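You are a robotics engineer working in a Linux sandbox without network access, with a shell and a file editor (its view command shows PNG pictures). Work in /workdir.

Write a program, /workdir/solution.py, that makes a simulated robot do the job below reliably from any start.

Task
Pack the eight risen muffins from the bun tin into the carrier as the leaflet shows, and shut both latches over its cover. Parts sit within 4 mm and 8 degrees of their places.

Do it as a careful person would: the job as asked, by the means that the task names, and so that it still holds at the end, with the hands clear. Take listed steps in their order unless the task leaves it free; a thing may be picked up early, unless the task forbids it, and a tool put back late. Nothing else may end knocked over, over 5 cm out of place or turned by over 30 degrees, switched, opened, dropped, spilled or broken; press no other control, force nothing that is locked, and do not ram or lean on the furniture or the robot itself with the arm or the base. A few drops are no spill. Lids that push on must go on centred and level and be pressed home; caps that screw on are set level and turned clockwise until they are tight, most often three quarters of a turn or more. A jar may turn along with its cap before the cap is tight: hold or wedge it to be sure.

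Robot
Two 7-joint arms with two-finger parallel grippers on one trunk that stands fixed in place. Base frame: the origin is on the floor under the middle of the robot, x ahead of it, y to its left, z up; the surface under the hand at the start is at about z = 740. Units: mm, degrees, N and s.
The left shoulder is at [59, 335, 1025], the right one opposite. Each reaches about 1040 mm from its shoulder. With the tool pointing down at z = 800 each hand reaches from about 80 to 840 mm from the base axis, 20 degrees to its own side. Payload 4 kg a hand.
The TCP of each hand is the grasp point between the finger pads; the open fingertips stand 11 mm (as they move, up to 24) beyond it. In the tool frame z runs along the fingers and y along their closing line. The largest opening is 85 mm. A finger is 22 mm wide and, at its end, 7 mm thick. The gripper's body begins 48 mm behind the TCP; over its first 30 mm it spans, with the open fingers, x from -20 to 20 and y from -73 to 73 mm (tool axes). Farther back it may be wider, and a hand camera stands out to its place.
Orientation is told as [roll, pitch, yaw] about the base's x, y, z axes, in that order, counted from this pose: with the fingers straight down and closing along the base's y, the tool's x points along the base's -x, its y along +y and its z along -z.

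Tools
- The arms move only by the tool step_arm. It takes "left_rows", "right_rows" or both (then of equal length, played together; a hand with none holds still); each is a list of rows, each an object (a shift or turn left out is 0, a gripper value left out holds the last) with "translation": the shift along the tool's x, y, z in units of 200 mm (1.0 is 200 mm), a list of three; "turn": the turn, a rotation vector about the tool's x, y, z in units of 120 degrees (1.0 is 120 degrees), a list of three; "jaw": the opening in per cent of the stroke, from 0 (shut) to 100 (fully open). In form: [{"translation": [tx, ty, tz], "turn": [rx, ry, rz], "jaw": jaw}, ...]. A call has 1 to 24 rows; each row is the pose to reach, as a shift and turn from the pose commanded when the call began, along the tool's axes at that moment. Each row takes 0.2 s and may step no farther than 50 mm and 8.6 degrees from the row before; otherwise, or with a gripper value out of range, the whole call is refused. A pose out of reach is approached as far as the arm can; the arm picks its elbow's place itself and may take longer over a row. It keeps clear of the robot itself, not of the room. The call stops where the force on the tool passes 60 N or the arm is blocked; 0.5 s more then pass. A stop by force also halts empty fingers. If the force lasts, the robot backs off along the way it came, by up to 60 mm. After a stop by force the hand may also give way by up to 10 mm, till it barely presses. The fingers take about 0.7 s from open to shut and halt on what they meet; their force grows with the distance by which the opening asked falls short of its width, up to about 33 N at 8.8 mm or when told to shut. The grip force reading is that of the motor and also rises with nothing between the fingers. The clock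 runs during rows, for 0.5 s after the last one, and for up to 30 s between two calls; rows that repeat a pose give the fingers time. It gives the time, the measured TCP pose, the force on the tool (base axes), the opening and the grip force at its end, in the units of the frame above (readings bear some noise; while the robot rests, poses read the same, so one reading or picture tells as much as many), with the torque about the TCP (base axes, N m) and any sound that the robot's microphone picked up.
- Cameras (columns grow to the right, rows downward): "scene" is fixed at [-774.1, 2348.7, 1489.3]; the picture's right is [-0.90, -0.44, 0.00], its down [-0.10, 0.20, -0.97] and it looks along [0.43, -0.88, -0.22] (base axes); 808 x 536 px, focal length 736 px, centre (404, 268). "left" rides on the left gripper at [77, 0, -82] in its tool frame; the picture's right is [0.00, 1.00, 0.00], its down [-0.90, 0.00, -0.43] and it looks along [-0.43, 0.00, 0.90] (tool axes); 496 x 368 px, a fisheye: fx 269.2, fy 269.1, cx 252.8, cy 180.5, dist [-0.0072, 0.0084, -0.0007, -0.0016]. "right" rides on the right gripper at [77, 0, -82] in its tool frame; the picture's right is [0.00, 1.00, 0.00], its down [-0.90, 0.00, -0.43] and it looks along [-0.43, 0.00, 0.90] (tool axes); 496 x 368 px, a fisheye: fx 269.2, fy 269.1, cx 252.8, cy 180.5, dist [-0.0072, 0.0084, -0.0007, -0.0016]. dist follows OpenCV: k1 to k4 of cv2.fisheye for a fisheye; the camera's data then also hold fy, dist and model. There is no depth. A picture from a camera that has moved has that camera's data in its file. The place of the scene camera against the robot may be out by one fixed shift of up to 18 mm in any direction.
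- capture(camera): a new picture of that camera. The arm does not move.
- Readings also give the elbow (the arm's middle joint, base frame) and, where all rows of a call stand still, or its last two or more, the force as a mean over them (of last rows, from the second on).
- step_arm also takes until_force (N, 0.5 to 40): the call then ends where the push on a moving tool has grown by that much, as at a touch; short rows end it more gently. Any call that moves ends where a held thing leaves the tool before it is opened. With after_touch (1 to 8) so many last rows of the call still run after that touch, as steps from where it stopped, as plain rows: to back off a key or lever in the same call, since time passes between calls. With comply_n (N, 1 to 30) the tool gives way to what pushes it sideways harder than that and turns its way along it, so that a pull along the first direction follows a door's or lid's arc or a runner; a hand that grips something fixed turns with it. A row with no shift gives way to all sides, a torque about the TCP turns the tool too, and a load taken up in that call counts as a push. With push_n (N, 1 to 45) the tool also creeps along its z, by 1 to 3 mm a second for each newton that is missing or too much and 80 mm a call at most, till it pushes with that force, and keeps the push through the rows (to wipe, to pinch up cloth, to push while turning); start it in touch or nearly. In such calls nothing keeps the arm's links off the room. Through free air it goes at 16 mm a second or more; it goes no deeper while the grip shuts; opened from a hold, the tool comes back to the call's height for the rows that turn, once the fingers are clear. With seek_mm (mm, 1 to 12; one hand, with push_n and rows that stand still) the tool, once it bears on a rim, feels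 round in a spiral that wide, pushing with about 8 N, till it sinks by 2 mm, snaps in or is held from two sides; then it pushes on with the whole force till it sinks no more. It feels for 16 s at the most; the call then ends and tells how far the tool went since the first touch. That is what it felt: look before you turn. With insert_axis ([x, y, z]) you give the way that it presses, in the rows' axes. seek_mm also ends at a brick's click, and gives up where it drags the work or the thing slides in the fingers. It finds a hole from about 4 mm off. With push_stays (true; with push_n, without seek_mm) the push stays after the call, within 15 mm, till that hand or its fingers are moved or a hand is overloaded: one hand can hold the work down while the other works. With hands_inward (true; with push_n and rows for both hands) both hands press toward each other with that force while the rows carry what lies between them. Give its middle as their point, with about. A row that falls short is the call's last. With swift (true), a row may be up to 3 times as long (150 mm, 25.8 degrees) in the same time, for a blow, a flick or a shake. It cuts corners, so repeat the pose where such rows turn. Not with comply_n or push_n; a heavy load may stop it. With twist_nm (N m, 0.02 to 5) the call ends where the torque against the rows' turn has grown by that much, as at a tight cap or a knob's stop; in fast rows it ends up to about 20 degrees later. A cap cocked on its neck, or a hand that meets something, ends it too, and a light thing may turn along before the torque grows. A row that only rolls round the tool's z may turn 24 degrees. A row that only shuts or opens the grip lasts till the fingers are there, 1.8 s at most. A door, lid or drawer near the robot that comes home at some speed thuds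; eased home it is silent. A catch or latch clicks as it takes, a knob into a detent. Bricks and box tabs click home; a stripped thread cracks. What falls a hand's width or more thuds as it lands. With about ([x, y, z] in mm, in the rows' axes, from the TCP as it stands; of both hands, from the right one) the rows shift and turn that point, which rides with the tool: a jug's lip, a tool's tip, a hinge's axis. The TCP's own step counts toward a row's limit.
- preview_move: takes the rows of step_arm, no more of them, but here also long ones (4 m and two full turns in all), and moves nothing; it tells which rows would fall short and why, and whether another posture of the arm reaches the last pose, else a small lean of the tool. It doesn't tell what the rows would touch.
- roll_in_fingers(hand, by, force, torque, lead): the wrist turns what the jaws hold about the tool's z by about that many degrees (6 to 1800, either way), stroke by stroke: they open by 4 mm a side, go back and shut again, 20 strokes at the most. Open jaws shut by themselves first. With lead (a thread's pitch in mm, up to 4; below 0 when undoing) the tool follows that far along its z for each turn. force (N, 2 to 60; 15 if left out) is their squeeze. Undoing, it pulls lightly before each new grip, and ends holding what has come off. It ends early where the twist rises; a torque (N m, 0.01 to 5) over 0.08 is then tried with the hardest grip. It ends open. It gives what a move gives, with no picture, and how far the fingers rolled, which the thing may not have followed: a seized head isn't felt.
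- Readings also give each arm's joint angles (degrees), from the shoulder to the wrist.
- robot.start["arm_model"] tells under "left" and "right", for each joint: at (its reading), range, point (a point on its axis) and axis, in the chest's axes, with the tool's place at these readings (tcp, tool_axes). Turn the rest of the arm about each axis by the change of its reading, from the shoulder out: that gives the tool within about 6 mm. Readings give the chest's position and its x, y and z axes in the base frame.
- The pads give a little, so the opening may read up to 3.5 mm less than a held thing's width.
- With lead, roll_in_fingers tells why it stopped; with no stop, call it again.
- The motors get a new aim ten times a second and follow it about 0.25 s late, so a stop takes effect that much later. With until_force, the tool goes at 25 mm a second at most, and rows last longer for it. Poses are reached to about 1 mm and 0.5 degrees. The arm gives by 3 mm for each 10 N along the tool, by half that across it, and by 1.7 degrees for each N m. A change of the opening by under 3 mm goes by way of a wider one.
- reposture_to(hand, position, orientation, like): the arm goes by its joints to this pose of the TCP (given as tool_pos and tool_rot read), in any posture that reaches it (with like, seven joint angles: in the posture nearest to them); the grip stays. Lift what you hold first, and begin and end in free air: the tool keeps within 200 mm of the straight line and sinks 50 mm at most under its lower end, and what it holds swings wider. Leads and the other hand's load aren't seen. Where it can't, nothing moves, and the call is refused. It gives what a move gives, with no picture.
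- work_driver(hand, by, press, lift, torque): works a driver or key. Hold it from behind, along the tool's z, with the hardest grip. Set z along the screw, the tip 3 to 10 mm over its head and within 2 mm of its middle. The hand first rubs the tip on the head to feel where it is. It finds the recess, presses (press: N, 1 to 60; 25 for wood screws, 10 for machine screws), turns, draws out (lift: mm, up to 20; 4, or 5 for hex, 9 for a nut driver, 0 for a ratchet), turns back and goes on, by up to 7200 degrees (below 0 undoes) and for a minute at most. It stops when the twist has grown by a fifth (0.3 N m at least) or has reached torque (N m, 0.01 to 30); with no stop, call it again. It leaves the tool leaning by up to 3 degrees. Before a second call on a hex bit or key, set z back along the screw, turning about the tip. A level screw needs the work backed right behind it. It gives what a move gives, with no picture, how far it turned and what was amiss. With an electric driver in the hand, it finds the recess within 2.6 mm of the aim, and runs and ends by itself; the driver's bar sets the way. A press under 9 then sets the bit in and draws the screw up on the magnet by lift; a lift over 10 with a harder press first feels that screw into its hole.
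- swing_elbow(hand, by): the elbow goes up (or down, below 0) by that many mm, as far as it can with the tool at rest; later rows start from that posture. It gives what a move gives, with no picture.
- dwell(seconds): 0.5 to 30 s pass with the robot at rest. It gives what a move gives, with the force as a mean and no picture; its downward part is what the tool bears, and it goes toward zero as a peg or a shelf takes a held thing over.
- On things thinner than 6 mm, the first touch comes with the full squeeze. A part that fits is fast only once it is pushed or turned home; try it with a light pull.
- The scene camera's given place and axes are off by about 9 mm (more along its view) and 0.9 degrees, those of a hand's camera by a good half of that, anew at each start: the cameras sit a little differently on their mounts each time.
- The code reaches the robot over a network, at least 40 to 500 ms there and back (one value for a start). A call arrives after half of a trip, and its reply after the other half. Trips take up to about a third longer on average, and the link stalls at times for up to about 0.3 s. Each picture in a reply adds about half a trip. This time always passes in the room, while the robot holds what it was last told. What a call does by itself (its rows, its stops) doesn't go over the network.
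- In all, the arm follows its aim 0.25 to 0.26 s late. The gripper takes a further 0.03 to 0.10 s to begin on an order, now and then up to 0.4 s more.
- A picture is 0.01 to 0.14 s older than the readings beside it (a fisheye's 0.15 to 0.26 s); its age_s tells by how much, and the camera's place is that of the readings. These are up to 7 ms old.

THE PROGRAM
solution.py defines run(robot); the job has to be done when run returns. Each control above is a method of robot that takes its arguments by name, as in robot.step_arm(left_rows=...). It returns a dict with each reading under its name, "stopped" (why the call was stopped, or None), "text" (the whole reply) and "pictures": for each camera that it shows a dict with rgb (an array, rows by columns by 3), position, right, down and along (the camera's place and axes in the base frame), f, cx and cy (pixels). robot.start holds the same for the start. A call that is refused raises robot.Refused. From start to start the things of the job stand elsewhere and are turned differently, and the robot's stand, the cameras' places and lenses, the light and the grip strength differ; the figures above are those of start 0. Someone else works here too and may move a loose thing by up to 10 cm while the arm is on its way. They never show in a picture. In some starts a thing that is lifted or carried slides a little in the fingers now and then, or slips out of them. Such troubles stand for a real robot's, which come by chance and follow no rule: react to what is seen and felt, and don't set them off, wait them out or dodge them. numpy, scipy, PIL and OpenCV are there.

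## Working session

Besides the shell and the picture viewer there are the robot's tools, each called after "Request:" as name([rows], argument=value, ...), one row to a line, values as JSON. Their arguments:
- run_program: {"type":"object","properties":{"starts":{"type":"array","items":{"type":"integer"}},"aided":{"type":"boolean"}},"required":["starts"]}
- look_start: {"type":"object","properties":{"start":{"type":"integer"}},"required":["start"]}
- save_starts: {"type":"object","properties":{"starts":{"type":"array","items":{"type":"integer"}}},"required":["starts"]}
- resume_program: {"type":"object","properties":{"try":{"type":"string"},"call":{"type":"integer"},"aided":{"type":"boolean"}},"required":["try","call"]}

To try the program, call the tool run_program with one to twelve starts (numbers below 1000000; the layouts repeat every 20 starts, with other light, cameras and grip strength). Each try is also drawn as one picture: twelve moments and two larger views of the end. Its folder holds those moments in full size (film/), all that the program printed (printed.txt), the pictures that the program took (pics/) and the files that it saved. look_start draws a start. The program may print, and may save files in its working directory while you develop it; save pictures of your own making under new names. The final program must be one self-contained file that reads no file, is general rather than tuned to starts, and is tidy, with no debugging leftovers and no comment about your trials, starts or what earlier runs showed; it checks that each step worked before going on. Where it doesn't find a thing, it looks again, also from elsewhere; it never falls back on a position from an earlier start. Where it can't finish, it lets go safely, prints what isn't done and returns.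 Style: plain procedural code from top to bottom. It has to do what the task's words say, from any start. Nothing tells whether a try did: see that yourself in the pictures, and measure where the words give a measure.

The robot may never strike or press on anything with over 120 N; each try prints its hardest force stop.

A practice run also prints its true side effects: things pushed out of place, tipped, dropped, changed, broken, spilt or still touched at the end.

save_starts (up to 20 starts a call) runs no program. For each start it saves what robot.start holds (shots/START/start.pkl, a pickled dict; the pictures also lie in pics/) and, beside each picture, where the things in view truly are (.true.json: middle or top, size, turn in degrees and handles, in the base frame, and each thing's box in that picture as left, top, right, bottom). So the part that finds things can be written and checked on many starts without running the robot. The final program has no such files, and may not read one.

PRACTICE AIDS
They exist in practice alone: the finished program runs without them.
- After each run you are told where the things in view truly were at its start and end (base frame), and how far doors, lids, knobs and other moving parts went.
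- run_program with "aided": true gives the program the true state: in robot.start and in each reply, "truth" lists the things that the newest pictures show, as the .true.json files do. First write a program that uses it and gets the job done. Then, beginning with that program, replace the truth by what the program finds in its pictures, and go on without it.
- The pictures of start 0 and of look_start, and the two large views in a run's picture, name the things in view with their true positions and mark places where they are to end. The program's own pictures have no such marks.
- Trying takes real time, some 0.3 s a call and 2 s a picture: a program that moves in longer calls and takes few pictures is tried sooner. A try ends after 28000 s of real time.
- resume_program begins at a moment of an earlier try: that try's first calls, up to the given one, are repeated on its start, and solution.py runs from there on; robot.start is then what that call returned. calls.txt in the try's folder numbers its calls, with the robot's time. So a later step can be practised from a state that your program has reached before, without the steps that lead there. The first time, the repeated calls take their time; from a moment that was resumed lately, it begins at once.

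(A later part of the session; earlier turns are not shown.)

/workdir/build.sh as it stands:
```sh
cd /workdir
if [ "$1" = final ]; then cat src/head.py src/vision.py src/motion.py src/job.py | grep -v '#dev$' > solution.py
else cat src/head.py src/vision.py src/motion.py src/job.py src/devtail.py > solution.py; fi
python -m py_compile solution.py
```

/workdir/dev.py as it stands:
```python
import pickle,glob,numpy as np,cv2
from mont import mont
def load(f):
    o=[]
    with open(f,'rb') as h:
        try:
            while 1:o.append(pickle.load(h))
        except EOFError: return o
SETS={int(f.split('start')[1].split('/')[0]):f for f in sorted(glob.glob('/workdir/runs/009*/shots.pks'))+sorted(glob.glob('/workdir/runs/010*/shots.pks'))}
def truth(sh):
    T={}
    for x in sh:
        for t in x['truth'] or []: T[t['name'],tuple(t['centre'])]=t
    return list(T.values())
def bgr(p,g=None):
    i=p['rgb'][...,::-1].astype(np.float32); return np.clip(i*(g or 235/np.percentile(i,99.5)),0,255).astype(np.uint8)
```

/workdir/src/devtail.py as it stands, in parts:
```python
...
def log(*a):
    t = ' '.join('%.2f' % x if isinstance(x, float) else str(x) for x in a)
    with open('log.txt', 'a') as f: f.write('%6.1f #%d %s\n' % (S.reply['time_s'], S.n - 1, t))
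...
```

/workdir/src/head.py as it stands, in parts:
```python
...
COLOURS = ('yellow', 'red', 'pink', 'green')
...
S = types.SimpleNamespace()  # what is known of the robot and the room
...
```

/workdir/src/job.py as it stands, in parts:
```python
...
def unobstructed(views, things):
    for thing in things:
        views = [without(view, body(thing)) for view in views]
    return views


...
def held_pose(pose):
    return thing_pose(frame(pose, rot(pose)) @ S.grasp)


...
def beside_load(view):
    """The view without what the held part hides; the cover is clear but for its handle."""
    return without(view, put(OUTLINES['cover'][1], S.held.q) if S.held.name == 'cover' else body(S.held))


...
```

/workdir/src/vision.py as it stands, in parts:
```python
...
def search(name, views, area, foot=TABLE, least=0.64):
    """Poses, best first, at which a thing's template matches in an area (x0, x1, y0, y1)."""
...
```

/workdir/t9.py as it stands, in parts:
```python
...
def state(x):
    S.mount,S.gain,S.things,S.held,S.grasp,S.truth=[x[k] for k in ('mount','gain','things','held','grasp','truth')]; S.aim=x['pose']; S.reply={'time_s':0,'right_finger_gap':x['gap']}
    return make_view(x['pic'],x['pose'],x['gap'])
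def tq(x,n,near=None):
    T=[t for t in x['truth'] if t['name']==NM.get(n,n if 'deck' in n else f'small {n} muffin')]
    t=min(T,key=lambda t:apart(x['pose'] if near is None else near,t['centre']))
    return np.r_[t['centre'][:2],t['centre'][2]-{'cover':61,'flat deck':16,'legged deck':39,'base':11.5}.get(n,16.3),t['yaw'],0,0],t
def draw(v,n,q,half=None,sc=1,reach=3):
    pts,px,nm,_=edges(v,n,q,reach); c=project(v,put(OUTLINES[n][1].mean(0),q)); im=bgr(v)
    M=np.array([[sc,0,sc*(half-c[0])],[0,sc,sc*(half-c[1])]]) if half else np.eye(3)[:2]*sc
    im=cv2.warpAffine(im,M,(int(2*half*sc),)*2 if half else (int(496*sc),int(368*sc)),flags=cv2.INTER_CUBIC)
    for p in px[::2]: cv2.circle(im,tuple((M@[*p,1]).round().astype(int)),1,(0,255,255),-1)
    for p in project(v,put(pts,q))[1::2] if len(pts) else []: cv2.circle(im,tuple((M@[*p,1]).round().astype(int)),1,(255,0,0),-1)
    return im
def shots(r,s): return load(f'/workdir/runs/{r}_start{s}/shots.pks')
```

```bash
cd /workdir && cat src/motion.py
```

```text
# ---------------------------------------------------------------- reach and room

SOLIDS = {  # upright blocks: half length, half width, the radius that rounds them out, height
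    'base': [(75, 75, 20, 23), (131, 22, 0, 22)], 'tin': [(114, 114, 0, 16)], 'leaflet': [(100, 212, 0, 268)],
    'flat deck': [(78, 78, 0, 12), (0, 0, 8, 32)], 'legged deck': [(78, 78, 0, 58), (0, 0, 8, 78)],
    'cover': [(94, 94, 0, 90), (47, 8, 0, 122)],
    **dict.fromkeys(COLOURS + ('sunken',), [(0, 0, 27, 26), (0, 0, 20, 33)])}
NEAR, FAR = 272.0, 702.0  # how far the wrist can be from the shoulder


def wrist(pose):
    return pose[:3] - 309.5 * rot(pose)[:, 2] - SHOULDER


def bearing(vector):
    return np.degrees(np.arctan2(vector[1], vector[0]))


def winding(pose):
    """About where the last joint stands at this pose."""
    return 150 + pose[5] - bearing(wrist(pose))


def reachable(pose, twist=140):
    return NEAR <= np.linalg.norm(wrist(pose)) <= FAR and abs(winding(pose)) < twist


def within_reach(pose):
    """The pose, shifted toward or away from the shoulder as far as the arm needs."""
    w = wrist(pose)
    out = np.hypot(w[0], w[1])
    allowed = np.clip(out, np.sqrt(max(NEAR ** 2 - w[2] ** 2, 190 ** 2)), np.sqrt(FAR ** 2 - w[2] ** 2))
    return pose + np.r_[w[:2] * (allowed / out - 1), 0, 0, 0, 0]


def hand_balls(gap):
    """The hand as balls (x, y, z, radius) in the tool frame."""
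    end = fingertip(gap)
    balls = [(0, 0, -100, 42), (0, 0, -155, 45), (0, 0, -230, 48), (0, 0, -310, 55), (77, 0, -98, 22), (50, 0, -115, 25)]
    for side in (-1, 1):
        balls += [(x, side * (gap / 2 + 3.5), end - z, 3.5) for x in (-7.5, 7.5) for z in (3.5, 16, 30)]
        balls += [(0, side * (gap / 2 + 11), end - 50, 14), (0, side * (gap / 4 + 33), -62, 20)]
    return np.array(balls, float)


def outside(a, b):
    return np.hypot(np.maximum(a, 0), np.maximum(b, 0)) + np.minimum(np.maximum(a, b), 0)


def clearance(poses, balls, things):
    """For each tool pose (rows), how far the balls stay from each of the things (columns)."""
    points = np.array([pose[:3] + balls[:, :3] @ rot(pose).T for pose in poses])
    gaps = []
    for thing in things:
        u, v, z = np.moveaxis((points - thing.q[:3]) @ turned(thing.q), -1, 0)
        if thing.name == 'leaflet':  # it leans back from its front edge
            u = u - 0.5 * z - 100
        blocks = [outside(outside(np.abs(u) - a, np.abs(v) - b) - r, z - top) for a, b, r, top in SOLIDS[thing.name]]
        gaps.append((np.min(blocks, 0) - balls[:, 3]).min(1))
    return np.array(gaps).reshape(-1, len(poses)).T


def crowding(poses, gap, things):
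    """A cost for each tool pose that grows as the hand comes close to things."""
    wanted = np.array([30 if thing.name == 'leaflet' else 12 for thing in things])
    return np.sum(np.maximum(1 - clearance(poses, hand_balls(gap), things) / wanted, 0) ** 2, 1) * 4


# ---------------------------------------------------------------- moving

def measured():
    pose = np.r_[S.reply['right_tool_pos'], S.reply['right_tool_rot']]
    return np.r_[pose[:3], S.aim[3:] + wrap(pose[3:] - S.aim[3:])]


def line(a, b, step=40.0):
    count = np.ceil(max(np.linalg.norm(b[:3] - a[:3]) / step, np.abs(b[3:] - a[3:]).sum() / 8, 1))
    return list(np.linspace(a, b, int(count) + 1)[1:])


def rows_for(start, way, **more):
    axes = rot(start)
    return [{'translation': (axes.T @ (pose - start)[:3] / 200).tolist(),
             'turn': (Rotation.from_matrix(axes.T @ rot(pose)).as_rotvec(degrees=True) / 120).tolist(), **more}
            for pose in way]


def follow(way, gap=None, **guard):
    """Take the hand through these poses; false if it was stopped or fell short."""
    jaw = {} if gap is None else {'jaw': gap / 0.85}
    while way:
        start, part, way = S.aim, way[:21], way[21:]
        S.reply = S.robot.step_arm(right_rows=rows_for(start, part, **jaw), **guard)
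        S.aim = part[-1]
        if S.reply['stopped'] or 'out of reach' in S.reply['text']:
            if 'as much as was asked' not in S.reply['text']: log('stop', S.reply['stopped'] or 'out of reach', measured(), S.reply['right_joint angles'])  #dev
            path = np.vstack([np.linspace(a, b, 20) for a, b in zip([start] + part, part)])
            misses = np.linalg.norm(path[:, :3] - S.reply['right_tool_pos'], axis=1)
            S.aim = path[misses.argmin()]
            if misses.min() > 4:
                S.aim = measured()
            return False
    return True


def move(goal, gap=None, step=40.0, rest=2, **guard):
    return follow(line(S.aim, goal, step) + [goal] * rest, gap, **guard)


def set_gap(gap):
    return follow([S.aim] * 3, gap)


def feel_to(goal, step, force):
    """Go gently to a pose, making up for what the arm is off by now; false if something was touched."""
    aim = goal + S.aim - measured()
    way = line(S.aim, aim, step)
    return follow(way, until_force=force)


def straighten(pose):
    """Bring the arm to this pose, near where it is, in an easy posture with the elbow up."""
    easy = np.array([bearing(wrist(pose)) - 30, 30, -40, 90, 20, 65, winding(pose)])
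    before = np.r_[S.reply['right_joint angles'], S.reply['time_s']]  #dev
    S.reply = S.robot.reposture_to(hand='right', position=pose[:3].tolist(), orientation=wrap(pose[3:]).tolist(),
                                   like=easy.tolist())
    if S.reply['time_s'] - before[7] > 4: log('straighten', before.round(), np.r_[S.reply['right_joint angles'], S.reply['time_s']].round())  #dev
    S.aim = pose


def route(goal):
    """Up, across and down to the goal, just high enough for the hand and its load to clear everything."""
    balls = hand_balls(S.reply['right_finger_gap'])
    if S.held:
        a, b, r, _ = SOLIDS[S.held.name][0]
        foot = np.array([(u, v, 0, 1) for u in np.linspace(-a - r, a + r, 7) for v in np.linspace(-b - r, b + r, 7)])
        balls = np.vstack([balls, foot @ S.grasp.T * [1, 1, 1, 0]])
    height = max(S.aim[2], goal[2], 0 if S.held else 905)
    while True:
        start, end = raised(S.aim, height - S.aim[2]), raised(goal, height - goal[2])
        across = [within_reach(pose) for pose in [start] + line(start, end, 33)]
        if height > 1130 or np.all(clearance(across, balls, S.things) > 14):
            break
        height += 8
    stops = [S.aim] + [within_reach(pose) for pose in line(S.aim, start, 25)] + across
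    stops += [within_reach(pose) for pose in line(end, goal, 25)]
    return [pose for a, b in zip(stops, stops[1:]) for pose in line(a, b, 45)]


def travel(goal, gap=None):
    """Go to a pose over everything that stands in the way; false if the load was lost."""
    for _ in range(3):
        way = route(goal)
        arrived = follow(way + way[-1:] * (2 if S.held else 0), gap)
        if S.held and not holding():
            return False
        if not arrived:
            move(within_reach(raised(S.aim, 40)))
        if not (arrived and S.held):
            straighten(within_reach(S.aim))
        if arrived:
            return True
    raise RuntimeError('the arm cannot get through')


def holding():
    return S.reply['right_finger_gap'] > (50.3 if S.held.name in COLOURS else 10)


def look():
    view = make_view(S.robot.capture(camera='right')['pictures']['right'], measured(), S.reply['right_finger_gap'])
    return view


def look_from(place, pitch, yaw):
    """Take a picture with the camera at about this place."""
    pose = np.array([*place, 0.0, pitch, yaw])
    pose[:3] -= rot(pose) @ CAMERA
    travel(pose, 85)
    return look()


def get_ready():
    """Park the left hand out of the way and bring the right one over the work."""
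    poses = {}
    for hand, side in (('left', -1), ('right', 1)):
        pose = np.r_[S.reply[hand + '_tool_pos'], S.reply[hand + '_tool_rot']]
        heading = bearing(pose[:3] * [1, side, 1] - SHOULDER)
        pose[5] += side * 360 * round((S.reply[hand + '_joint angles'][6] - 165 + heading - side * pose[5]) / 360)
        poses[hand] = pose
    way = [poses['left']] + line(poses['left'], np.array([260, 560, 1080, 0, 0, np.clip(poses['left'][5], 90, 300)]))
    for i in range(0, len(way) - 1, 21):
        S.reply = S.robot.step_arm(left_rows=rows_for(way[i], way[i + 1:i + 22]))
    if np.linalg.norm(S.reply['left_tool_pos'] - way[-1][:3]) > 60:
        raise RuntimeError('the left hand cannot be parked')
    S.aim = poses['right']
    move(np.array([430, -200, 1060, 0, 10, np.clip(S.aim[5], -280, -60)]), 85, rest=0)
```

```bash
cd /workdir && cat src/job.py
```

```text
# ---------------------------------------------------------------- keeping track of things

STEPS = [  # the leaflet's steps: part, and its place in the base (u along the latches, v across, height)
    [('flat deck', 0, 0, 3.5)],
    [('yellow', -40, 40, 6.7), ('yellow', 40, -40, 6.7), ('red', 40, 40, 6.7), ('red', -40, -40, 6.7)],
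    [('legged deck', 0, 0, 6.7)],
    [('pink', -40, 40, 56.5), ('pink', 40, -40, 56.5), ('green', 40, 40, 56.5), ('green', -40, -40, 56.5)],
    [('cover', 0, 0, 16.0)]]
PERIOD = {'base': 180, 'cover': 180, **dict.fromkeys(DECKS, 90)}  # turns that leave a part looking the same
SURVEY = [((480, 110, 1170), 22, -80), ((330, 170, 1170), 22, -135), ((480, -100, 1190), 18, -170),
          ((330, -330, 1200), 18, -180), ((470, -590, 1190), 18, -215), ((350, -600, 1190), 15, -260)]
WORKSPACE = (130, 800, -900, 480)


def add(name, q, packed=False):
    S.things.append(types.SimpleNamespace(name=name, q=q, packed=packed))
    return S.things[-1]


def known(name, packed):
    return [thing for thing in S.things if thing.name == name and thing.packed == packed]


def forget(things):
    S.things = [thing for thing in S.things if not any(thing is other for other in things)]


def base_pose():
    return known('base', True)[0].q


def within(q, thing_q, half):
    return np.abs((q[:3] - thing_q[:3]) @ turned(thing_q))[:2].max() < half


def body(thing):
    """Points whose hull holds the thing."""
    return put(np.vstack([slab(a + r, b + r, r, 0, top) for a, b, r, top in SOLIDS[thing.name][:1]]), thing.q)


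def unobstructed(views, things):
    for thing in things:
        views = [without(view, body(thing)) for view in views]
    return views


def turned_like(q, name, yaw):
    """The same pose of a part, with its yaw told as near to this one as its symmetry allows."""
    return np.r_[q[:3], yaw + (wrap(q[3] - yaw, PERIOD[name]) if name in PERIOD else 0), q[4:]]


def seat(part):
    """Where a part belongs: muffins and the legged deck go by the deck they stand on."""
    name, u, v, z = part
    below = [deck for deck in S.things if deck.name in DECKS and deck.packed and deck.name != name]
    q = base_pose()
    if below and name != 'cover':
        q = turned_like(max(below, key=lambda deck: deck.q[2]).q, 'flat deck', q[3])
    q = np.r_[q[:2], TABLE, q[3], 0, 0]
    return np.r_[put([u, v, z], q), q[3:]]


def landmark():
    """The part of the carrier that is best seen from above."""
    return (known('legged deck', True) or known('base', True))[0]


def shift_carrier(q):
    """Note that the landmark, and with it all that is packed, stands at this pose."""
    old = landmark().q
    change = frame(q, turned(q)) @ np.linalg.inv(frame(old, turned(old)))
    for thing in S.things:
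        if thing.packed:
            thing.q = thing_pose(change @ frame(thing.q, turned(thing.q)))


def track_carrier(views, slack=4.0):
    """Bring the carrier's pose up to date; false if it is not where it was."""
    mark = landmark()
    above = [thing for thing in S.things if thing.packed and thing.name in COLOURS and thing.q[2] > mark.q[2]]
    q, support = fit(mark.name, mark.q, unobstructed(views, above), [slack, slack, 0, slack / 2, 0, 0], (6, 4, 2))
    log('track', mark.name, (q - mark.q)[[0, 1, 3]], support)  #dev
    if support > 0.5:
        shift_carrier(q)
    return support > 0.5


def find_carrier(views):
    """Look for the carrier, where it was or nearby."""
    if track_carrier(views):
        return True
    mark = landmark()
    for q in search(mark.name, views, around(mark.q, 150), mark.q[2], 0.35)[:2]:
        q, support = fit(mark.name, turned_like(q, mark.name, mark.q[3]), views, [10, 10, 0, 5, 0, 0])
        log('refind', q, support)  #dev
        if support > 0.55:
            shift_carrier(q)
            return True
    return False


def standing(q):
    """The pose of a muffin outside the carrier, at the height of what it stands on."""
    in_tin = any(within(q, tin.q, 100) for tin in known('tin', False))
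    return np.r_[q[:2], TABLE + (3 if in_tin else 0), 0, 0, 0]


def survey(attempt=0):
    """Look over the whole table, from other places at each attempt, and note what stands outside the carrier."""
    shift = np.array([(0, 0, 0), (90, 90, -20), (-50, -110, -40), (100, -90, 0)][attempt % 4])
    S.survey = [look_from(place + shift, pitch, yaw) for place, pitch, yaw in SURVEY]
    if S.gain is None:
        S.gain = balance(S.survey)
    note_things(S.survey)


def note_things(views):
    carrier = [thing for thing in S.things if thing.packed]
    in_carrier = [thing for thing in S.things if carrier and within(thing.q, base_pose(), 95)]
    for name in ('leaflet', 'tin', 'flat deck', 'legged deck', 'cover'):
        if not any(thing.name == name for thing in in_carrier):
            matches = search(name, views, (480, 840, -500, 150) if name == 'leaflet' else WORKSPACE, least=0.55)
            if matches:
                forget(known(name, False))
                add(name, matches[0])
    forget([thing for thing in S.things if thing.name in COLOURS + ('sunken',)
            and not any(thing is other for other in in_carrier)])
    views = unobstructed(views, carrier)
    for colour in COLOURS:
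        for q in search(colour, views, WORKSPACE):
            add('sunken' if is_sunken(views, q) else colour, standing(q))
    log('things', ' '.join('%s(%d,%d)' % (t.name[:4], *t.q[:2]) for t in S.things))  #dev


def calibrate():
    """Find the base, and from four views of it the error of the camera's mount."""
    for attempt in range(4):
        survey(attempt)
        matches = search('base', S.survey, WORKSPACE, least=0.55)
        if not matches:
            continue
        q, views = matches[0], []
        for turn, height, offset, pitch in ((-270, 290, 0, 15), (-190, 245, 60, 0), (-110, 330, 30, 15), (-30, 240, 80, 0)):
            yaw = bearing(q[:3] - SHOULDER) + turn
            views.append(look_from(put([-offset, 0, height], np.r_[q[:3], yaw, 0, 0]), pitch, yaw))
        q, support = fit('base', q, views, [10, 10, 0, 5, 0, 0], (20, 12, 6, 3, 2, 2), calibrate=True)
        log('calibrate', q, support, S.mount)  #dev
        if support > 0.8:
            add('base', q, packed=True)
            note_things(S.survey)
            return
        S.mount = np.zeros(6)
    raise RuntimeError('the base was not found')


def overview():
    """Two views of the carrier from above, side by side, with its pose brought up to date."""
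    for attempt in range(4):
        q = landmark().q
        yaw = bearing(q[:3] - SHOULDER) - 180 + (0, 50, -50, 90)[attempt]
        height = max(thing.q[2] + SOLIDS[thing.name][-1][3] for thing in S.things if within(thing.q, q, 95))
        place = np.r_[q[:2], max(height + 190, 1000) + 40 * attempt, yaw, 0, 0]
        views = [look_from(put([-30, side, 0], place), 12, yaw) for side in (-60, 60)]
        if find_carrier(views) and apart(landmark().q, q) < 25:
            return views
    raise RuntimeError('the carrier is lost from sight')


def inspect(parts):
    """Look which of these parts sit in their places; gives those that do not."""
    views = overview()
    missing, hidden = list(parts), [thing for thing in S.things if thing.packed and thing.name in COLOURS]
    for name in dict.fromkeys(part[0] for part in parts):
        height = seat(parts[0])[2]
        forget([thing for thing in S.things if thing.name == name and within(thing.q, base_pose(), 95)])
        for q in search(name, views, around(base_pose(), 100), height, 0.5):
            if name in COLOURS:
                q, support = fit(name, q, views, [10, 10, 10, 0, 2, 2])
            else:
                q, support = fit(name, q, views, [10, 10, 10, 5, 3, 3], (16, 9, 5, 3, 2))
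            if support < 0.5 or not within(q, base_pose(), 95):
                log('inspect rejects', name, q, support)  #dev
                continue
            fits = [part for part in missing if part[0] == name and sits(q, part)]
            log('inspect', name, min((turned_like(q, name, seat(p)[3]) - seat(p) for p in parts), key=lambda d: np.hypot(*d[:2])), support, bool(fits))  #dev
            add(name, np.r_[q[:2], height, q[3], 0, 0] if fits else q, packed=bool(fits))
            missing = [part for part in missing if part not in fits]
    return missing


def sits(q, part):
    place = seat(part)
    off = turned_like(q, part[0], place[3]) - place
    return np.hypot(*off[:2]) < 3.5 and abs(off[2]) < 2.5 and abs(off[3]) < 4 and np.hypot(*off[4:]) < (
        6 if part[0] in COLOURS else 1.5)


# ---------------------------------------------------------------- picking and placing

GRIPS = {  # height of the spot that is gripped, opening to approach, opening to hold, opening to let go
    'flat deck': (24, 47, 0, 45), 'legged deck': (70, 47, 0, 45), 'cover': (117, 47, 0, 45),
    **dict.fromkeys(COLOURS, (22, 70, 48.5, 65))}
HOVERS = {  # heights over its seat: for the first look, for the last look, and of the rim it has to pass
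    'flat deck': (48, 29, 19.5), 'legged deck': (55, 24, 16), 'cover': (92, 20, 8), **dict.fromkeys(COLOURS, (48, 17, 8))}


def grip_pose(name, q, pitch, yaw, floor=0.0):
    """The tool pose that grips a part standing at q, with the fingertips no lower than the floor."""
    pose = np.r_[0, 0, 0, 0, pitch, yaw]
    if name not in COLOURS:
        axes = turned(np.r_[0, 0, 0, 0, q[4:]]) @ rot(pose)
        return tool_pose(frame(put([0, 0, GRIPS[name][0]], q) - 14 * axes[:, 2], axes), pose)
    axes = rot(pose)
    pose = np.r_[put([0, 0, GRIPS[name][0]], q) - 10.3 * axes[:, 2], pose[3:]]
    lowest = pose[2] + fingertip(53) * axes[2, 2] - 11 * abs(axes[2, 0])
    return raised(pose, max(max(floor, q[2] + 11) - lowest, 0))


def floor_at(q):
    """How low the fingertips may go beside a muffin."""
    if within(q, base_pose(), 95):
        return TABLE + 24.5
    return TABLE + (17.5 if q[2] > TABLE + 1.5 else 0)


def plan(thing, place):
    """Choose the pitch of the tool, and its yaws for picking the thing up and for setting it down."""
    name, q = thing.name, thing.q
    others = [other for other in S.things if other is not thing]
    yaws = np.arange(-375, 90, 15.0) + (q[3] % 15 if name in PERIOD else 0)
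    if name == 'cover':
        yaws = yaws[np.abs(wrap(yaws - q[3], 180)) < 1]
    best = (np.inf, None)
    for pitch in range(-25, 61, 5):
        picks = [grip_pose(name, q, pitch, yaw, floor_at(q)) for yaw in yaws]
        picks = [pose for pose in picks if reachable(pose) and reachable(raised(pose, 110))]
        if not picks or abs(pitch) / 20 > best[0]:
            continue
        for pick, cost in zip(picks, crowding(picks, GRIPS[name][1], others)):
            cost += abs(pitch) / (20 if pitch > 0 else 10) + (winding(pick) / 200) ** 2
            if name in DECKS:
                cost += abs(wrap(pick[5] - q[3], 90)) / 60
            if cost > best[0]:
                continue
            period = PERIOD.get(name, 90)
            first = (place[3] + (45 if name in COLOURS else pick[5] - q[3])) % period - 540
            ends = [grip_pose(name, place, pitch, yaw) for yaw in np.arange(first, 90, period)]
            ends = [pose for pose in ends if reachable(pose) and reachable(raised(pose, 90))]
            if not ends:
                continue
            for end, more in zip(ends, crowding([raised(pose, 15) for pose in ends], GRIPS[name][3], others)):
                total = cost + more + (winding(end) / 200) ** 2 + abs(winding(end) - winding(pick)) / 300
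                if total < best[0]:
                    best = (total, (pitch, pick[5], end[5]))
    S.cost = best[0]  #dev
    if best[1] is None:
        raise RuntimeError(f'no grip reaches the {name}')
    return best[1]


def pick(thing, pitch, yaw):
    """Look at the thing closely and grip it; false if it is not there or the grip comes to nothing."""
    name, q = thing.name, thing.q
    _, opening, closed, _ = GRIPS[name]
    grip = grip_pose(name, q, pitch, yaw, floor_at(q))
    travel(raised(grip, max(110, 905 - grip[2])), 85)
    views = [look()]
    matches = search(name, views, around(q, 20), q[2], 0.5)
    if not matches or (name in COLOURS and is_sunken(views, matches[0])):
        log('not there', name)  #dev
        return False
    turn = 0 if name in COLOURS else 5
    q, support = fit(name, turned_like(np.r_[matches[0][:4], q[4:]], name, q[3]), views, [10, 10, 0, turn, 0, 0])
    move(raised(grip_pose(name, q, pitch, yaw, floor_at(q)), 35), opening)
    views.append(look())
    close, support = fit(name, q, views, [10, 10, 10, turn, turn / 2, turn / 2], (12, 7, 4, 2))
    log('pick', name, (pitch, yaw), close - q, support)  #dev
    if support < 0.45:
        return False
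    if abs(close[2] - q[2]) > 3.5 or np.hypot(*(close - q)[4:]) > 3:
        q = close
    else:
        q = fit(name, q, views, [10, 10, 0, turn, 0, 0], (3, 2))[0]
    check(name, q)  #dev
    grip = grip_pose(name, q, pitch, yaw + (q[3] - thing.q[3] if name == 'cover' else 0), floor_at(q))
    if not (feel_to(raised(grip, 22), 5, 4) and feel_to(grip, 4, 4)):
        if measured()[2] > grip[2] + 3:
            return False
        move(raised(S.aim, 1.5), rest=0)
    set_gap(closed)
    S.held, S.picked = thing, measured()
    S.grasp = np.linalg.inv(frame(S.picked, rot(S.picked))) @ frame(q, turned(q))
    S.grasp[1, 3] -= (S.grasp @ [0, 0, GRIPS[name][0], 1])[1]  # the fingers have centred it
    forget([thing])
    return holding()


def held_pose(pose):
    return thing_pose(frame(pose, rot(pose)) @ S.grasp)


def pose_to_seat(part, near):
    """The tool pose, turned about as the given one, that puts the held part in its place."""
    q = turned_like(seat(part), part[0], held_pose(near)[3])
    return tool_pose(frame(q, turned(q)) @ np.linalg.inv(S.grasp), near)


def measure_grasp(view):
    """See how the part lies in the fingers now, for it may have slid."""
    name, axes, q = S.held.name, rot(view['pose']), held_pose(view['pose'])
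    spot = put([0, 0, GRIPS[name][0]], q)
    slack = [np.r_[axes[:, k] * size, 0, 0, 0] for k, size in enumerate((4, 0.4, 3))]
    pivots = [(axes[:, 1], 1.5)] + ([(UP, 3), (axes[:, 0], 0.5)] if name in DECKS else [])
    for axis, angle in pivots:
        slack.append(angle * np.r_[np.cross(axis, q[:3] - spot) * np.pi / 180, axis[2], axis[:2]])
    found, support = fit(name + (' in case' if name in COLOURS else ''), q, [view], np.array(slack).T, (16, 9, 5, 3, 2))
    log('grasp', (found - q)[:3] @ axes, (found - q)[3:], support)  #dev
    if support > 0.35:
        S.grasp = np.linalg.inv(frame(view['pose'], axes)) @ frame(found, turned(found))
    S.held.q = held_pose(view['pose'])
    check(name, S.held.q)  #dev


def beside_load(view):
    """The view without what the held part hides; the cover is clear but for its handle."""
    return without(view, put(OUTLINES['cover'][1], S.held.q) if S.held.name == 'cover' else body(S.held))


def seek_carrier():
    """With a part in the hand, look for the carrier from higher up and from both sides."""
    middle, views = raised(S.aim, max(1000 - S.aim[2], 0)), []
    for side in (-1, 1):
        if not travel(middle + np.r_[rot(middle)[:, 1] * side * (230 if S.held.name in DECKS else 90), 0, 0, 0]):
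            return False
        view = look()
        S.held.q = held_pose(view['pose'])
        views.append(beside_load(view))
    return find_carrier(views)


def line_up(part, near):
    """Measure the held part and the carrier in one picture; gives the tool pose that seats it, if all is in place."""
    view = look()
    measure_grasp(view)
    if track_carrier([beside_load(view)], 4.0 if part[0] in COLOURS else 1.0):
        return pose_to_seat(part, near)
    return None


def set_in(part, goal):
    """Carry the held part to its place and lower it in; true once it is down and let go."""
    high, low, rim = HOVERS[part[0]]
    for nudge in ((0, 0), (0, 0), (2, 0), (-2, 0), (0, 2), (0, -2)):
        if not travel(raised(pose_to_seat(part, goal), high)):
            return False
        seated = line_up(part, goal)
        if seated is not None:
            feel_to(raised(seated, high - 6), 3, 3) and feel_to(raised(seated, low), 5, 3)
            follow([S.aim] * 2)
            seated = line_up(part, goal) if holding() else None
        if seated is None:
            if not (holding() and seek_carrier()):
                return False
            continue
        aim = seated + np.r_[rot(seated)[:2, :2] @ nudge, 0, 0, 0, 0]
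        for height in (rim + 4, rim + 1.5, min(rim - 2, 6), -6):
            if not feel_to(raised(aim, height), 1.0 if height > rim - 3 or height < 0 else 2.5, 2.5):
                break
            log('  descent', measured() - raised(aim, height))  #dev
        if not holding():
            return False
        log('touch', part[0], measured() - seated, S.reply['right_ft_force'])  #dev
        if measured()[2] < seated[2] + 3:
            let_go()
            return True
        move(raised(S.aim, seated[2] + high - S.aim[2]), step=8, rest=0)
    return False


def let_go():
    """Ease off the push, open the fingers and draw them straight up."""
    if holding():
        move(raised(S.aim, 0.7), rest=0)
    S.held.q, S.held.packed = held_pose(measured()), False
    set_gap(GRIPS[S.held.name][3])
    S.held = None
    move(within_reach(raised(S.aim, 45)), step=15, rest=0)


def put_back():
    """Set a part that is still held down where it was picked up, and empty the hand."""
    if holding() and travel(raised(S.picked, 25)):
        feel_to(raised(S.picked, 10), 4, 3) and feel_to(raised(S.picked, -15), 1.5, 3)
    let_go()


def transfer(part):
    """Bring one part from where it stands to its place in the carrier; false if something went wrong."""
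    name, place = part[0], seat(part)
    loose = known(name, False)
    if not loose:
        return False
    thing = min(loose, key=lambda thing: apart(thing.q, base_pose()))
    pitch, pick_yaw, end_yaw = plan(thing, place)
    if pick(thing, pitch, pick_yaw) and set_in(part, np.r_[place[:3], 0, pitch, end_yaw]):
        S.things.append(thing)
        thing.packed = name in COLOURS
        return True
    if S.held:
        put_back()
    return False


def pack(parts):
    """Do one step of the leaflet and check it; after a mishap, look at everything anew and go on."""
    missing = parts
    for attempt in range(7):
        went_well = all(transfer(part) for part in missing)
        missing = inspect(parts)
        if not missing:
            return
        if not went_well:
            survey(attempt)
    raise RuntimeError('could not seat: ' + ', '.join(part[0] for part in missing))


# ---------------------------------------------------------------- latches

def latch_pose(side, stance, opening):
    """The tool pose at which the side of the shut fingers bears on a latch that stands open by this angle.

    The stance is the tool's roll, its lean away from the cover, its yaw, and how far the fingers
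    reach below the tip of the open latch."""
    roll, lean, yaw, overlap = stance
    outward, a = side * turned(base_pose())[:, 0], np.radians(opening)
    facing = np.sign(np.cos(np.radians(yaw - bearing(outward))))
    lean, overlap = max(lean, np.interp(opening, [15, 60], [8, 0])), np.interp(opening, [20, 65], [11, overlap])
    pose = np.r_[0, 0, 0, roll, facing * lean, yaw]
    radius = 100.3 + 33 * np.sin(a) + 1.5 * np.cos(a) - overlap * np.tan(np.clip(a, 0, np.radians(lean)))
    edge = base_pose()[:3] + radius * outward + (7 + 33 * np.cos(a) - overlap) * UP
    return np.r_[edge - rot(pose) @ [11 * facing, 0, 24], pose[3:]]


def plan_latch(side):
    """Choose the stance for pushing a latch shut."""
    heading, best = bearing(side * turned(base_pose())[:, 0]), (np.inf, None)
    others = [thing for thing in S.things if thing.name != 'base']
    for roll, lean, yaw, overlap in itertools.product(
            range(-50, 51, 10), range(0, 26, 5), np.arange(heading % 180 - 540, 90, 180), (11, 7, 3.5)):
        stance = (roll, lean, yaw, overlap)
        cost = (abs(roll) + lean) / 20 + (11 - overlap) / 8 + 3 * (abs(wrap(yaw - heading)) < 90)
        if cost > best[0] or overlap + 22 * np.sin(np.radians(lean)) + 7 * np.sin(np.radians(abs(roll))) > 18:
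            continue
        poses = [latch_pose(side, stance, opening) for opening in (65, 30, 0)]
        if all(reachable(pose, 165) for pose in poses + [raised(poses[0], 40)]):
            cost += crowding(poses, 0, others).max() * 2
            best = min(best, (cost, stance), key=lambda choice: choice[0])
    S.cost = best[0]  #dev
    if best[1] is None:
        raise RuntimeError('a latch is out of reach')
    return best[1]


def latch_open(views, side):
    """An open latch shows white where a shut one leaves the table or the tin in sight."""
    points = np.array([(side * u, v, 7 + (u - 100) * 0.47) for u in range(116, 128, 2) for v in range(-15, 16, 3)])
    white = share(views, 'white', put(points, base_pose()))
    log('latch white', side, white)  #dev
    return white is None or white > 0.4


def push_latch(side):
    """Swing one latch up against the cover with the shut fingers, until it clicks."""
    stance = plan_latch(side)
    log('latch', side, stance)  #dev
    travel(raised(latch_pose(side, stance, 65), 140), 0)
    if not track_carrier([look()], 2.0):
        return
    away = np.r_[side * turned(base_pose())[:, 0], 0, 0, 0]
    start = latch_pose(side, stance, 65) + 3.5 * away
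    above = raised(start + 30 * np.tan(np.radians(stance[1])) * away, 30)
    move(above)
    feel_to((2 * above + start) / 3, 3, 4) and feel_to(start, 3, 4)
    error = S.aim - measured()
    log('latch start', measured() - start, S.reply['right_ft_force'])  #dev
    if measured()[2] < start[2] + stance[3] - 2:
        for openings in [range(65, 13, -3), [12, 10], [8], [6], [4], [2], [0], [-2]]:
            free = follow([latch_pose(side, stance, opening) + error for opening in openings], until_force=6)
            if 'click' in S.reply['text'] or not free:
                break
        log('latch end', openings[-1], 'click' in S.reply['text'], S.reply['right_ft_force'])  #dev
        move(S.aim + 5 * away, step=5, rest=0)
    move(within_reach(raised(S.aim, 110)), step=25, rest=0)


def shut_latches():
    sides = [1, -1]
    for _ in range(4):
        for side in sides:
            push_latch(side)
        views = overview()
        sides = [side for side in (1, -1) if latch_open(views, side)]
        if not sides:
            return
    raise RuntimeError('a latch does not shut')


# ---------------------------------------------------------------- the job

def run(robot):
    S.robot, S.reply = robot, robot.start
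    S.mount, S.gain, S.things, S.held, S.aim = np.zeros(6), None, [], None, None
    to_do = ['flat deck', 'lower muffins', 'legged deck', 'upper muffins', 'cover', 'latches']
    try:
        get_ready()
        calibrate()
        for parts in STEPS:
            pack(parts)
            to_do.pop(0)
        shut_latches()
        print('Done: the muffins are packed and both latches are shut.')
    except (RuntimeError, robot.Refused) as trouble:
        print(f'Stopped ({trouble}). Not done: {", ".join(to_do)}.')
    try:
        if S.held:
            put_back()
        if S.aim is not None:
            move(within_reach(raised(S.aim, max(1050 - S.aim[2], 0))), 85)
    except (RuntimeError, robot.Refused) as trouble:
        print(f'The hand could not be drawn clear ({trouble}).')
```

```bash
cd /workdir && cat src/devtail.py; cat t9.py; cat t8.py; ls runs shots v | head -120
```

```text
import pickle, traceback
np.set_printoptions(suppress=True, linewidth=250, precision=1)
S.scores = []
S.n = 0
S.truth = None
LOUD = ('stop', 'straighten', 'not there', 'refind', 'inspect rejects', 'error')
def log(*a):
    t = ' '.join('%.2f' % x if isinstance(x, float) else str(x) for x in a)
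    with open('log.txt', 'a') as f: f.write('%6.1f #%d %s\n' % (S.reply['time_s'], S.n - 1, t))
NM = {'base': 'carrier base', 'cover': 'carrier cover'}
def check(name, q):
    T = [t for t in S.truth or [] if t['name'] == NM.get(name, name if 'deck' in name else f'small {name} muffin')]
    if T:
        t = min(T, key=lambda t: apart(q, t['centre']))
        c = put([0, 0, t['size'][2] / 2], q)
        log('   truth', name, (c - t['centre']) @ rot(S.aim), wrap(q[3] - t['yaw'], PERIOD[name]) if name in PERIOD else '', 'tilt', t.get('tilt'), np.hypot(*q[4:]))
def look():
    r = S.robot.capture(camera='right'); pic = r['pictures']['right']; S.truth = r.get('truth')
    with open('shots.pks', 'ab') as f:
        pickle.dump(dict(pic=pic, pose=measured(), gap=S.reply['right_finger_gap'], truth=S.truth, mount=S.mount, gain=S.gain, things=S.things, held=S.held,
                         grasp=getattr(S, 'grasp', None), joints=S.reply['right_joint angles'], time=S.reply['time_s']), f)
    S.n += 1
    return make_view(pic, measured(), S.reply['right_finger_gap'])
_run = run
def run(robot):
    try: _run(robot)
    except Exception:
        log('error', traceback.format_exc()); print(traceback.format_exc()[-600:])
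from dev import *
import sys
exec(open('solution.py').read()); log=lambda *a:None
def state(x):
    S.mount,S.gain,S.things,S.held,S.grasp,S.truth=[x[k] for k in ('mount','gain','things','held','grasp','truth')]; S.aim=x['pose']; S.reply={'time_s':0,'right_finger_gap':x['gap']}
    return make_view(x['pic'],x['pose'],x['gap'])
def tq(x,n,near=None):
    T=[t for t in x['truth'] if t['name']==NM.get(n,n if 'deck' in n else f'small {n} muffin')]
    t=min(T,key=lambda t:apart(x['pose'] if near is None else near,t['centre']))
    return np.r_[t['centre'][:2],t['centre'][2]-{'cover':61,'flat deck':16,'legged deck':39,'base':11.5}.get(n,16.3),t['yaw'],0,0],t
def draw(v,n,q,half=None,sc=1,reach=3):
    pts,px,nm,_=edges(v,n,q,reach); c=project(v,put(OUTLINES[n][1].mean(0),q)); im=bgr(v)
    M=np.array([[sc,0,sc*(half-c[0])],[0,sc,sc*(half-c[1])]]) if half else np.eye(3)[:2]*sc
    im=cv2.warpAffine(im,M,(int(2*half*sc),)*2 if half else (int(496*sc),int(368*sc)),flags=cv2.INTER_CUBIC)
    for p in px[::2]: cv2.circle(im,tuple((M@[*p,1]).round().astype(int)),1,(0,255,255),-1)
    for p in project(v,put(pts,q))[1::2] if len(pts) else []: cv2.circle(im,tuple((M@[*p,1]).round().astype(int)),1,(255,0,0),-1)
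    return im
def shots(r,s): return load(f'/workdir/runs/{r}_start{s}/shots.pks')
import json,sys,time
from dev import *
exec(open('solution.py').read()); log=lambda *a:None
def layout(s):
    T={}
    for c in ['scene','left','right']:
        for t in json.load(open(f'shots/{s}/pics/000_{c}.true.json'))['things']: T[(t['name'],*(round(c/8) for c in t['centre'][:2]))]=t
    L=list(T.values())
    if s in SETS: L+=truth(load(SETS[s]))
    S.things=[]; S.held=None
    for t in L:
        n=t['name']; c=np.array(t['centre'][:2],float)
        if 'latch' in n: continue
        n={'carrier base':'base','carrier cover':'cover','bun tin':'tin','carrier leaflet':'leaflet','sunken muffin':'sunken'}.get(n,n.replace('small ','').replace(' muffin',''))
        if n not in SOLIDS: continue
        y=t['yaw']
        if n=='leaflet': y+=90; c=c-96*np.array([np.cos(np.radians(y)),np.sin(np.radians(y))])
        if any(o.name==n and apart(o.q,c)<20 for o in S.things): continue
        add(n,np.r_[c,t['foot_top_z'][0],0 if n in COLOURS else y,0,0],n=='base')
if __name__=='__main__':
  for s in range(20):
    layout(s); o=''; t0=time.time()
    for parts in STEPS:
        for part in parts:
            L=known(part[0],False)
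            if not L: o+=' ?'; continue
            th=min(L,key=lambda t:apart(t.q,base_pose())); pl=seat(part)
            p,a,b=plan(th,pl); others=[t for t in S.things if t is not th]
            g=clearance([grip_pose(th.name,th.q,p,a,floor_at(th.q))],hand_balls(GRIPS[th.name][1]),others)[0]
            o+=' %s%d/%.1f'%(part[0][0],p,S.cost)+('[%s%d]'%(others[g.argmin()].name[:3],g.min()) if g.min()<(8 if others[g.argmin()].name!='tin' else 1) else '')
            th.q=pl; th.packed=True
    for side in (1,-1):
        try:
            an=plan_latch(side); P=[latch_pose(side,an,k) for k in (65,30,0)]; O=[t for t in S.things if t.name in('leaflet','cover','tin')]
            o+=' L%s %d %.1f %s'%((*an[:2],an[3],'in' if P[2][4]>0 else 'out'),winding(P[0]),S.cost,clearance(P,hand_balls(0),O).min(0).round())
        except RuntimeError as e: o+=' '+str(e)
    print(s,o[o.index(' L'):],'%.1fs'%(time.time()-t0))
runs:
002_start2
003_start0
004_start0
005_start0
006_start0
007_start0
008_start0
009_start1
009_start2
009_start3
009_start4
010_start10
010_start11
010_start12
010_start14
010_start15
010_start16
010_start18
010_start19
010_start3
010_start5
010_start6
010_start7
011_start19
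012_start4
013_start0
013_start1
013_start7
013_start8
014_start0
014_start1
014_start7
014_start8

shots:
0
1
10
11
12
13
14
15
16
17
18
19
2
3
4
5
6
7
8
9

v:
a.png
b.png
```

```bash
cd /workdir && for s in 0 1 7 8; do echo "== $s"; grep -a ' track ' runs/014_start$s/log.txt | awk '{printf "%s:%s ", substr($4,1,1), $NF}'; echo; done; head -70 runs/014_start8/log.txt | cut -c1-170
```

```text
== 0
b:0.90 b:0.93 b:0.92 b:0.96 b:0.79 b:0.90 b:0.84 b:0.68 b:0.62 b:0.57 b:0.54 b:0.66 b:0.62 b:0.68 b:0.53 b:0.68 b:0.59 b:0.65 b:0.57 b:0.93 b:0.71 b:0.55 b:0.69 b:0.61 b:0.69 b:0.73 b:0.70 b:0.60 b:0.72 b:0.64 b:0.69 b:0.74 b:0.71 b:0.71 b:0.58 b:0.94 b:0.81 b:0.92 b:0.93 b:0.90 b:0.91 b:0.47 b:0.51 l:0.89 l:0.92 l:1.00 l:1.00 l:0.90 l:0.77 l:0.91 l:0.92 l:0.77 l:0.97 l:0.76 l:0.93 l:0.94 l:0.95 l:0.98 l:0.78 l:0.94 l:0.40 l:0.58 l:0.69 l:0.41 l:0.66 l:0.77 l:0.42 l:0.65 l:0.94 l:0.66 l:0.93 l:0.58 l:0.88 
== 1
b:0.86 b:0.90 b:0.91 b:0.93 b:0.73 b:0.91 b:0.80 b:0.88 b:0.85 b:0.96 b:0.94 b:0.90 b:0.80 b:0.90 b:0.49 b:0.43 b:0.45 b:0.56 l:0.92 l:0.90 l:0.94 l:0.96 l:0.98 l:0.91 l:0.81 l:0.80 l:0.94 l:0.95 l:0.89 l:0.99 l:0.99 l:0.99 l:0.90 l:0.99 l:1.00 l:1.00 l:1.00 l:0.99 l:0.99 l:0.66 l:0.83 l:0.83 l:0.93 l:0.99 l:0.94 l:0.99 l:1.00 l:1.00 l:0.99 l:0.99 l:0.99 l:0.98 l:0.99 l:0.99 l:1.00 l:0.81 l:0.71 l:0.37 l:0.52 l:0.73 l:0.37 l:0.52 l:0.72 l:0.38 l:0.54 l:0.71 l:0.39 l:0.52 l:0.72 l:0.38 l:0.52 l:0.71 l:0.38 l:0.53 l:0.92 l:0.72 l:0.37 l:0.53 l:0.72 l:0.38 l:0.50 l:0.77 l:0.73 l:0.39 l:0.54 l:0.69 l:0.38 l:0.52 l:0.72 l:0.37 l:0.53 l:0.70 l:0.38 l:0.50 l:0.93 l:0.70 l:0.37 l:0.53 l:0.70 l:0.38 l:0.54 l:0.71 l:0.39 l:0.51 l:0.71 l:0.38 l:0.53 l:0.74 l:0.39 l:0.52 l:0.71 l:0.39 l:0.53 l:0.92 l:0.73 l:0.37 l:0.53 l:0.70 l:0.38 l:0.56 l:0.71 l:0.38 l:0.50 l:0.74 l:0.37 l:0.52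 l:0.73 l:0.38 l:0.50 l:0.93 l:0.73 l:0.37 l:0.52 l:0.70 l:0.37 l:0.53 l:0.70 l:0.37 l:0.52 l:0.70 l:0.35 l:0.49 l:0.93 l:0.73 l:0.38 l:0.52 l:0.72 l:0.38 l:0.46 l:0.92 
== 7
b:0.91 b:0.91 b:0.91 b:0.81 b:0.74 b:0.93 b:0.85 b:0.92 b:0.85 b:0.92 b:0.86 b:0.92 b:0.82 b:0.92 b:0.88 b:0.94 b:0.82 b:0.91 b:0.93 b:0.84 b:0.92 b:0.84 b:0.91 b:0.83 b:0.92 b:0.86 b:0.92 b:0.81 b:0.95 b:0.93 b:0.97 b:0.91 b:0.96 b:0.94 b:0.96 b:0.94 b:0.97 b:0.94 b:0.97 b:0.94 b:0.89 b:0.95 b:0.93 b:0.97 b:0.93 b:0.97 b:0.94 b:0.97 b:0.94 b:0.97 b:0.95 b:0.97 b:0.91 b:0.90 b:0.91 b:0.94 b:0.48 b:0.44 b:0.35 b:0.45 
== 8
b:0.93 b:0.94 b:0.92 b:0.96 b:0.96 b:0.87 b:0.89 b:0.94 b:0.79 b:0.94 b:0.83 b:0.93 b:0.91 b:0.91 b:0.49 b:0.51 l:0.91 l:0.91 l:0.99 l:1.00 l:0.92 l:0.93 l:0.91 l:0.95 l:0.91 l:0.75 l:0.31 l:0.47 l:0.92 l:0.70 l:0.31 l:0.42 l:0.92 l:0.71 l:0.29 l:0.39 l:0.92 l:0.73 l:0.30 l:0.45 l:0.92 l:0.76 l:0.29 l:0.48 l:0.92 l:0.69 l:0.31 l:0.37 l:0.93 l:0.76 l:0.31 l:0.37 l:0.92 
  37.8 #5 things leaf(670,-105) tin(420,165) flat(355,-363) legg(562,-351) cove(505,-636) yell(493,165) yell(544,327) red(349,165) red(319,-24) sunk(421,165) pink(328,342
  74.6 #9 calibrate [ 490.2 -116.6  740.    84.4    0.     0. ] 0.95 [ 1.   3.5 -3.8 -0.   0.3 -0.5]
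  74.6 #9 things base(490,-116) leaf(670,-105) tin(420,165) flat(355,-360) legg(559,-354) cove(502,-636) yell(493,162) yell(547,327) red(346,165) red(319,-24) sunk(418,16
  86.2 #11 pick flat deck (0, np.float64(-99.0)) [-0.1 -0.1 -0.2  0.1 -0.1 -0.3] 0.93
  86.2 #11    truth flat deck [-0.3  0.8  0. ] 0.29 tilt 0 0.00
  95.7 #12 grasp [-0.1  0.3  0.3] [ 0.  -0.1 -0.3] 0.87
  95.7 #12    truth flat deck [-0.5 -0.1  0.2] 0.24 tilt 0 0.53
  95.7 #12 track base [ 0.2 -0.3 -0. ] 0.93
  99.7 #13 grasp [ 0.2 -0.1 -0. ] [0.  0.  0.1] 0.89
  99.7 #13    truth flat deck [-0.7  0.3 -0.1] 0.15 tilt 0 0.18
  99.7 #13 track base [-0.1 -0.1  0. ] 0.94
 102.4 #13   descent [-0.1  0.8 -0.6 -0.1  0.1 -0.1]
 103.7 #13   descent [-0.6  0.1  0.5  0.2 -0.3  0.4]
 105.9 #13   descent [ 0.3 -0.5  0.  -0.1  0.1 -0.2]
 108.2 #13 touch flat deck [ 0.5  0.5  0.4  0.1  0.1 -0.2] [-0.6, 0.2, 0.4]
 122.2 #15 track base [-0.3  0.2  0. ] 0.92
 122.2 #15 inspect flat deck [ 0.5  0.  -0.3 -0.3  0.2 -0.3] 0.88 True
 132.3 #17 pick yellow (0, np.float64(-135.0)) [0.1 0.2 0.6 0.  0.  0. ] 0.96
 132.3 #17    truth yellow [ 0.2  0.2 -0.5]  tilt 0 0.00
 141.9 #18 grasp [-2.7  0.2  1.5] [ 0.   0.1 -0.2] 0.58
 141.9 #18    truth yellow [-3.1  0.   1.8]  tilt 0 0.37
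 141.9 #18 track base [ 0.1 -0.2  0. ] 0.96
 146.6 #19 grasp [-1.4  0.3  2.3] [-0.  0. -0.] 0.56
 146.6 #19    truth yellow [-4.   0.3  3.3]  tilt 1 0.35
 146.6 #19 track base [ 0.  -0.1 -0. ] 0.96
 148.6 #19   descent [-0.3 -1.  -0.4  0.2 -0.3  0. ]
 149.9 #19   descent [0.1 0.6 0.8 0.3 0.2 0. ]
 151.7 #19   descent [-0.1  0.2 -0.4 -0.3 -0.2  0. ]
 154.8 #19 touch yellow [-0.4 -0.  -3.2 -0.3 -0.2  0. ] [-0.2, 0.3, 0.1]
 167.9 #21 pick yellow (30, np.float64(-105.0)) [ 0.1  0.1 -1.2  0.   0.   0. ] 0.99
 167.9 #21    truth yellow [ 0.3  0.6 -0.4]  tilt 0 0.00
 178.5 #22 grasp [ 0.4  0.3 -0.3] [ 0.  0. -0.] 0.76
 178.5 #22    truth yellow [-0.1  0.5 -0.7]  tilt 0 0.14
 178.5 #22 track base [0.3 0.1 0. ] 0.87
 183.2 #23 grasp [0.2 0.2 0.2] [-0. -0.  0.] 0.67
 183.2 #23    truth yellow [ 0.2  0.9 -0.4]  tilt 1 0.36
 183.2 #23 track base [ 0.1  0.1 -0. ] 0.89
 185.4 #23   descent [-0.8  0.1  0.1 -0.2 -0.  -0. ]
 186.8 #23   descent [ 0.6  0.   0.4 -0.1 -0.  -0.5]
 188.3 #23   descent [-0.1  0.8 -0.5 -0.1 -0.  -0. ]
 190.7 #23 touch yellow [-1.1  0.2  0.5 -0.1 -0.  -0. ] [0.6, 0.9, 0.2]
 203.2 #25 pick red (0, np.float64(-120.0)) [0.4 0.3 1.3 0.  0.  0. ] 0.73
 203.2 #25    truth red [-0.6  0.1 -0.5]  tilt 0 0.00
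 211.8 #26 grasp [-2.7  0.1  1.8] [-0.  0. -0.] 0.49
 211.8 #26    truth red [-3.1 -0.2  2.7]  tilt 0 0.30
 211.8 #26 track base [-1.1 -0.4 -0. ] 0.94
 216.3 #27 grasp [-0.3  0.1  1.3] [-0.   0.1 -0.1] 0.44
 216.3 #27    truth red [-3.5  0.1  4. ]  tilt 0 0.11
 216.3 #27 track base [0.4 0.8 0. ] 0.79
 218.5 #27   descent [-0.2 -0.  -1.1 -0.1 -0.   0. ]
 219.7 #27   descent [ 0.4 -0.2  0.4  0.4 -0.1 -0.5]
 221.2 #27   descent [-0.1 -0.3  0.3 -0.1 -0.   0. ]
 224.5 #27 touch red [ 0.4  0.5 -3.  -0.1  0.1  0. ] [-0.8, -1.1, -0.4]
 235.3 #29 pick red (0, np.float64(-135.0)) [0.3 0.4 1.1 0.  0.  0. ] 0.88
 235.3 #29    truth red [ 0.3  0.1 -0.5]  tilt 0 0.00
 245.4 #30 grasp [-3.8  0.3  2.7] [-0.  0. -0.] 0.55
 245.4 #30    truth red [-3.2  0.2  2.7]  tilt 0 0.29
 245.4 #30 track base [ 0.9  0.8 -0.4] 0.94
 250.1 #31 grasp [0.2 0.  0.7] [-0.   0.2 -0.2] 0.52
 250.1 #31    truth red [-3.1  0.4  2.8]  tilt 0 0.79
 250.1 #31 track base [-0.   0.2 -0.1] 0.83
 252.6 #31   descent [ 0.6 -0.1 -0.4 -0.  -0.5 -0.4]
 253.9 #31   descent [-0.1 -0.5  0.6  0.1  0.   0.1]
 255.8 #31   descent [-0.3 -0.1 -1.6 -0.   0.   0.1]
 258.6 #31 touch red [-0.9 -0.  -2.9 -0.   0.   0.1] [-0.2, 0.1, 0.3]
 271.3 #33 track base [-0.   0.4  0. ] 0.93
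 271.3 #33 inspect yellow [ 0.7  0.3 -1.2  0.   0.1 -0.2] 0.88 True
 271.3 #33 inspect yellow [ 2.5  2.1 -1.5  0.  -0.6  0.4] 0.98 True
 271.3 #33 inspect red [ 1.1  2.1  1.3  0.  -1.4 -0. ] 0.73 True
 271.3 #33 inspect red [ 0.5  0.5 -0.7  0.   0.3  1.8] 0.85 True
```

```bash
cd /workdir && grep -a ' track base' runs/014_start0/log.txt | sed -n 6,20p; sh build.sh; cat > t10.py <<'E'
exec(open('t9.py').read())
X=shots('014',0); ims=[]
import re
for l in open('runs/014_start0/log.txt'):
    m=re.search(r'#(\d+) track base .* (\S+)$',l)
    if m and float(m[2])<0.6 and len(ims)<4:
        x=X[int(m[1])]; v=state(x); print(l.strip())
        if S.held: S.held.q=held_pose(v['pose']); v=beside_load(v)
        above=[t for t in S.things if t.packed and t.name in COLOURS]
        v=unobstructed([v],above)[0]
        im=draw(v,'base',tq(x,'base')[0],None,1.3); s=cv2.resize(v['seen'],im.shape[1::-1]); im[s<0.5]=im[s<0.5]*0.6
        ims.append(im)
cv2.imwrite('v/a.png',np.vstack([np.hstack(ims[:2]),np.hstack(ims[2:4])]))
E
python t10.py
```

```text
 177.4 #22 track base [-0.1 -0.5 -0.2] 0.90
 181.9 #23 track base [-0.1  0.1 -0. ] 0.84
 211.7 #26 track base [-0.6 -0.2 -0. ] 0.68
 216.1 #27 track base [ 0.3 -0.   0.6] 0.62
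 224.5 #28 track base [-0.5  0.6 -0.5] 0.57
 229.6 #29 track base [ 0.6 -0.5  0.5] 0.54
 238.2 #30 track base [-0.3  0.6 -0.5] 0.66
 243.2 #31 track base [ 0.2 -0.6  0.5] 0.62
 253.6 #32 track base [-0.2  0.1 -0.6] 0.68
 258.0 #33 track base [ 0.3 -0.2  0.5] 0.53
 267.5 #34 track base [-0.9 -0.  -0.3] 0.68
 272.4 #35 track base [0.2 0.  0.4] 0.59
 284.9 #36 track base [-1.2 -1.2  0. ] 0.65
 289.7 #37 track base [ 0.6 -0.1  0.6] 0.57
 317.0 #39 track base [-1.   1.  -0.4] 0.93
224.5 #28 track base [-0.5  0.6 -0.5] 0.57
229.6 #29 track base [ 0.6 -0.5  0.5] 0.54
258.0 #33 track base [ 0.3 -0.2  0.5] 0.53
272.4 #35 track base [0.2 0.  0.4] 0.59
```

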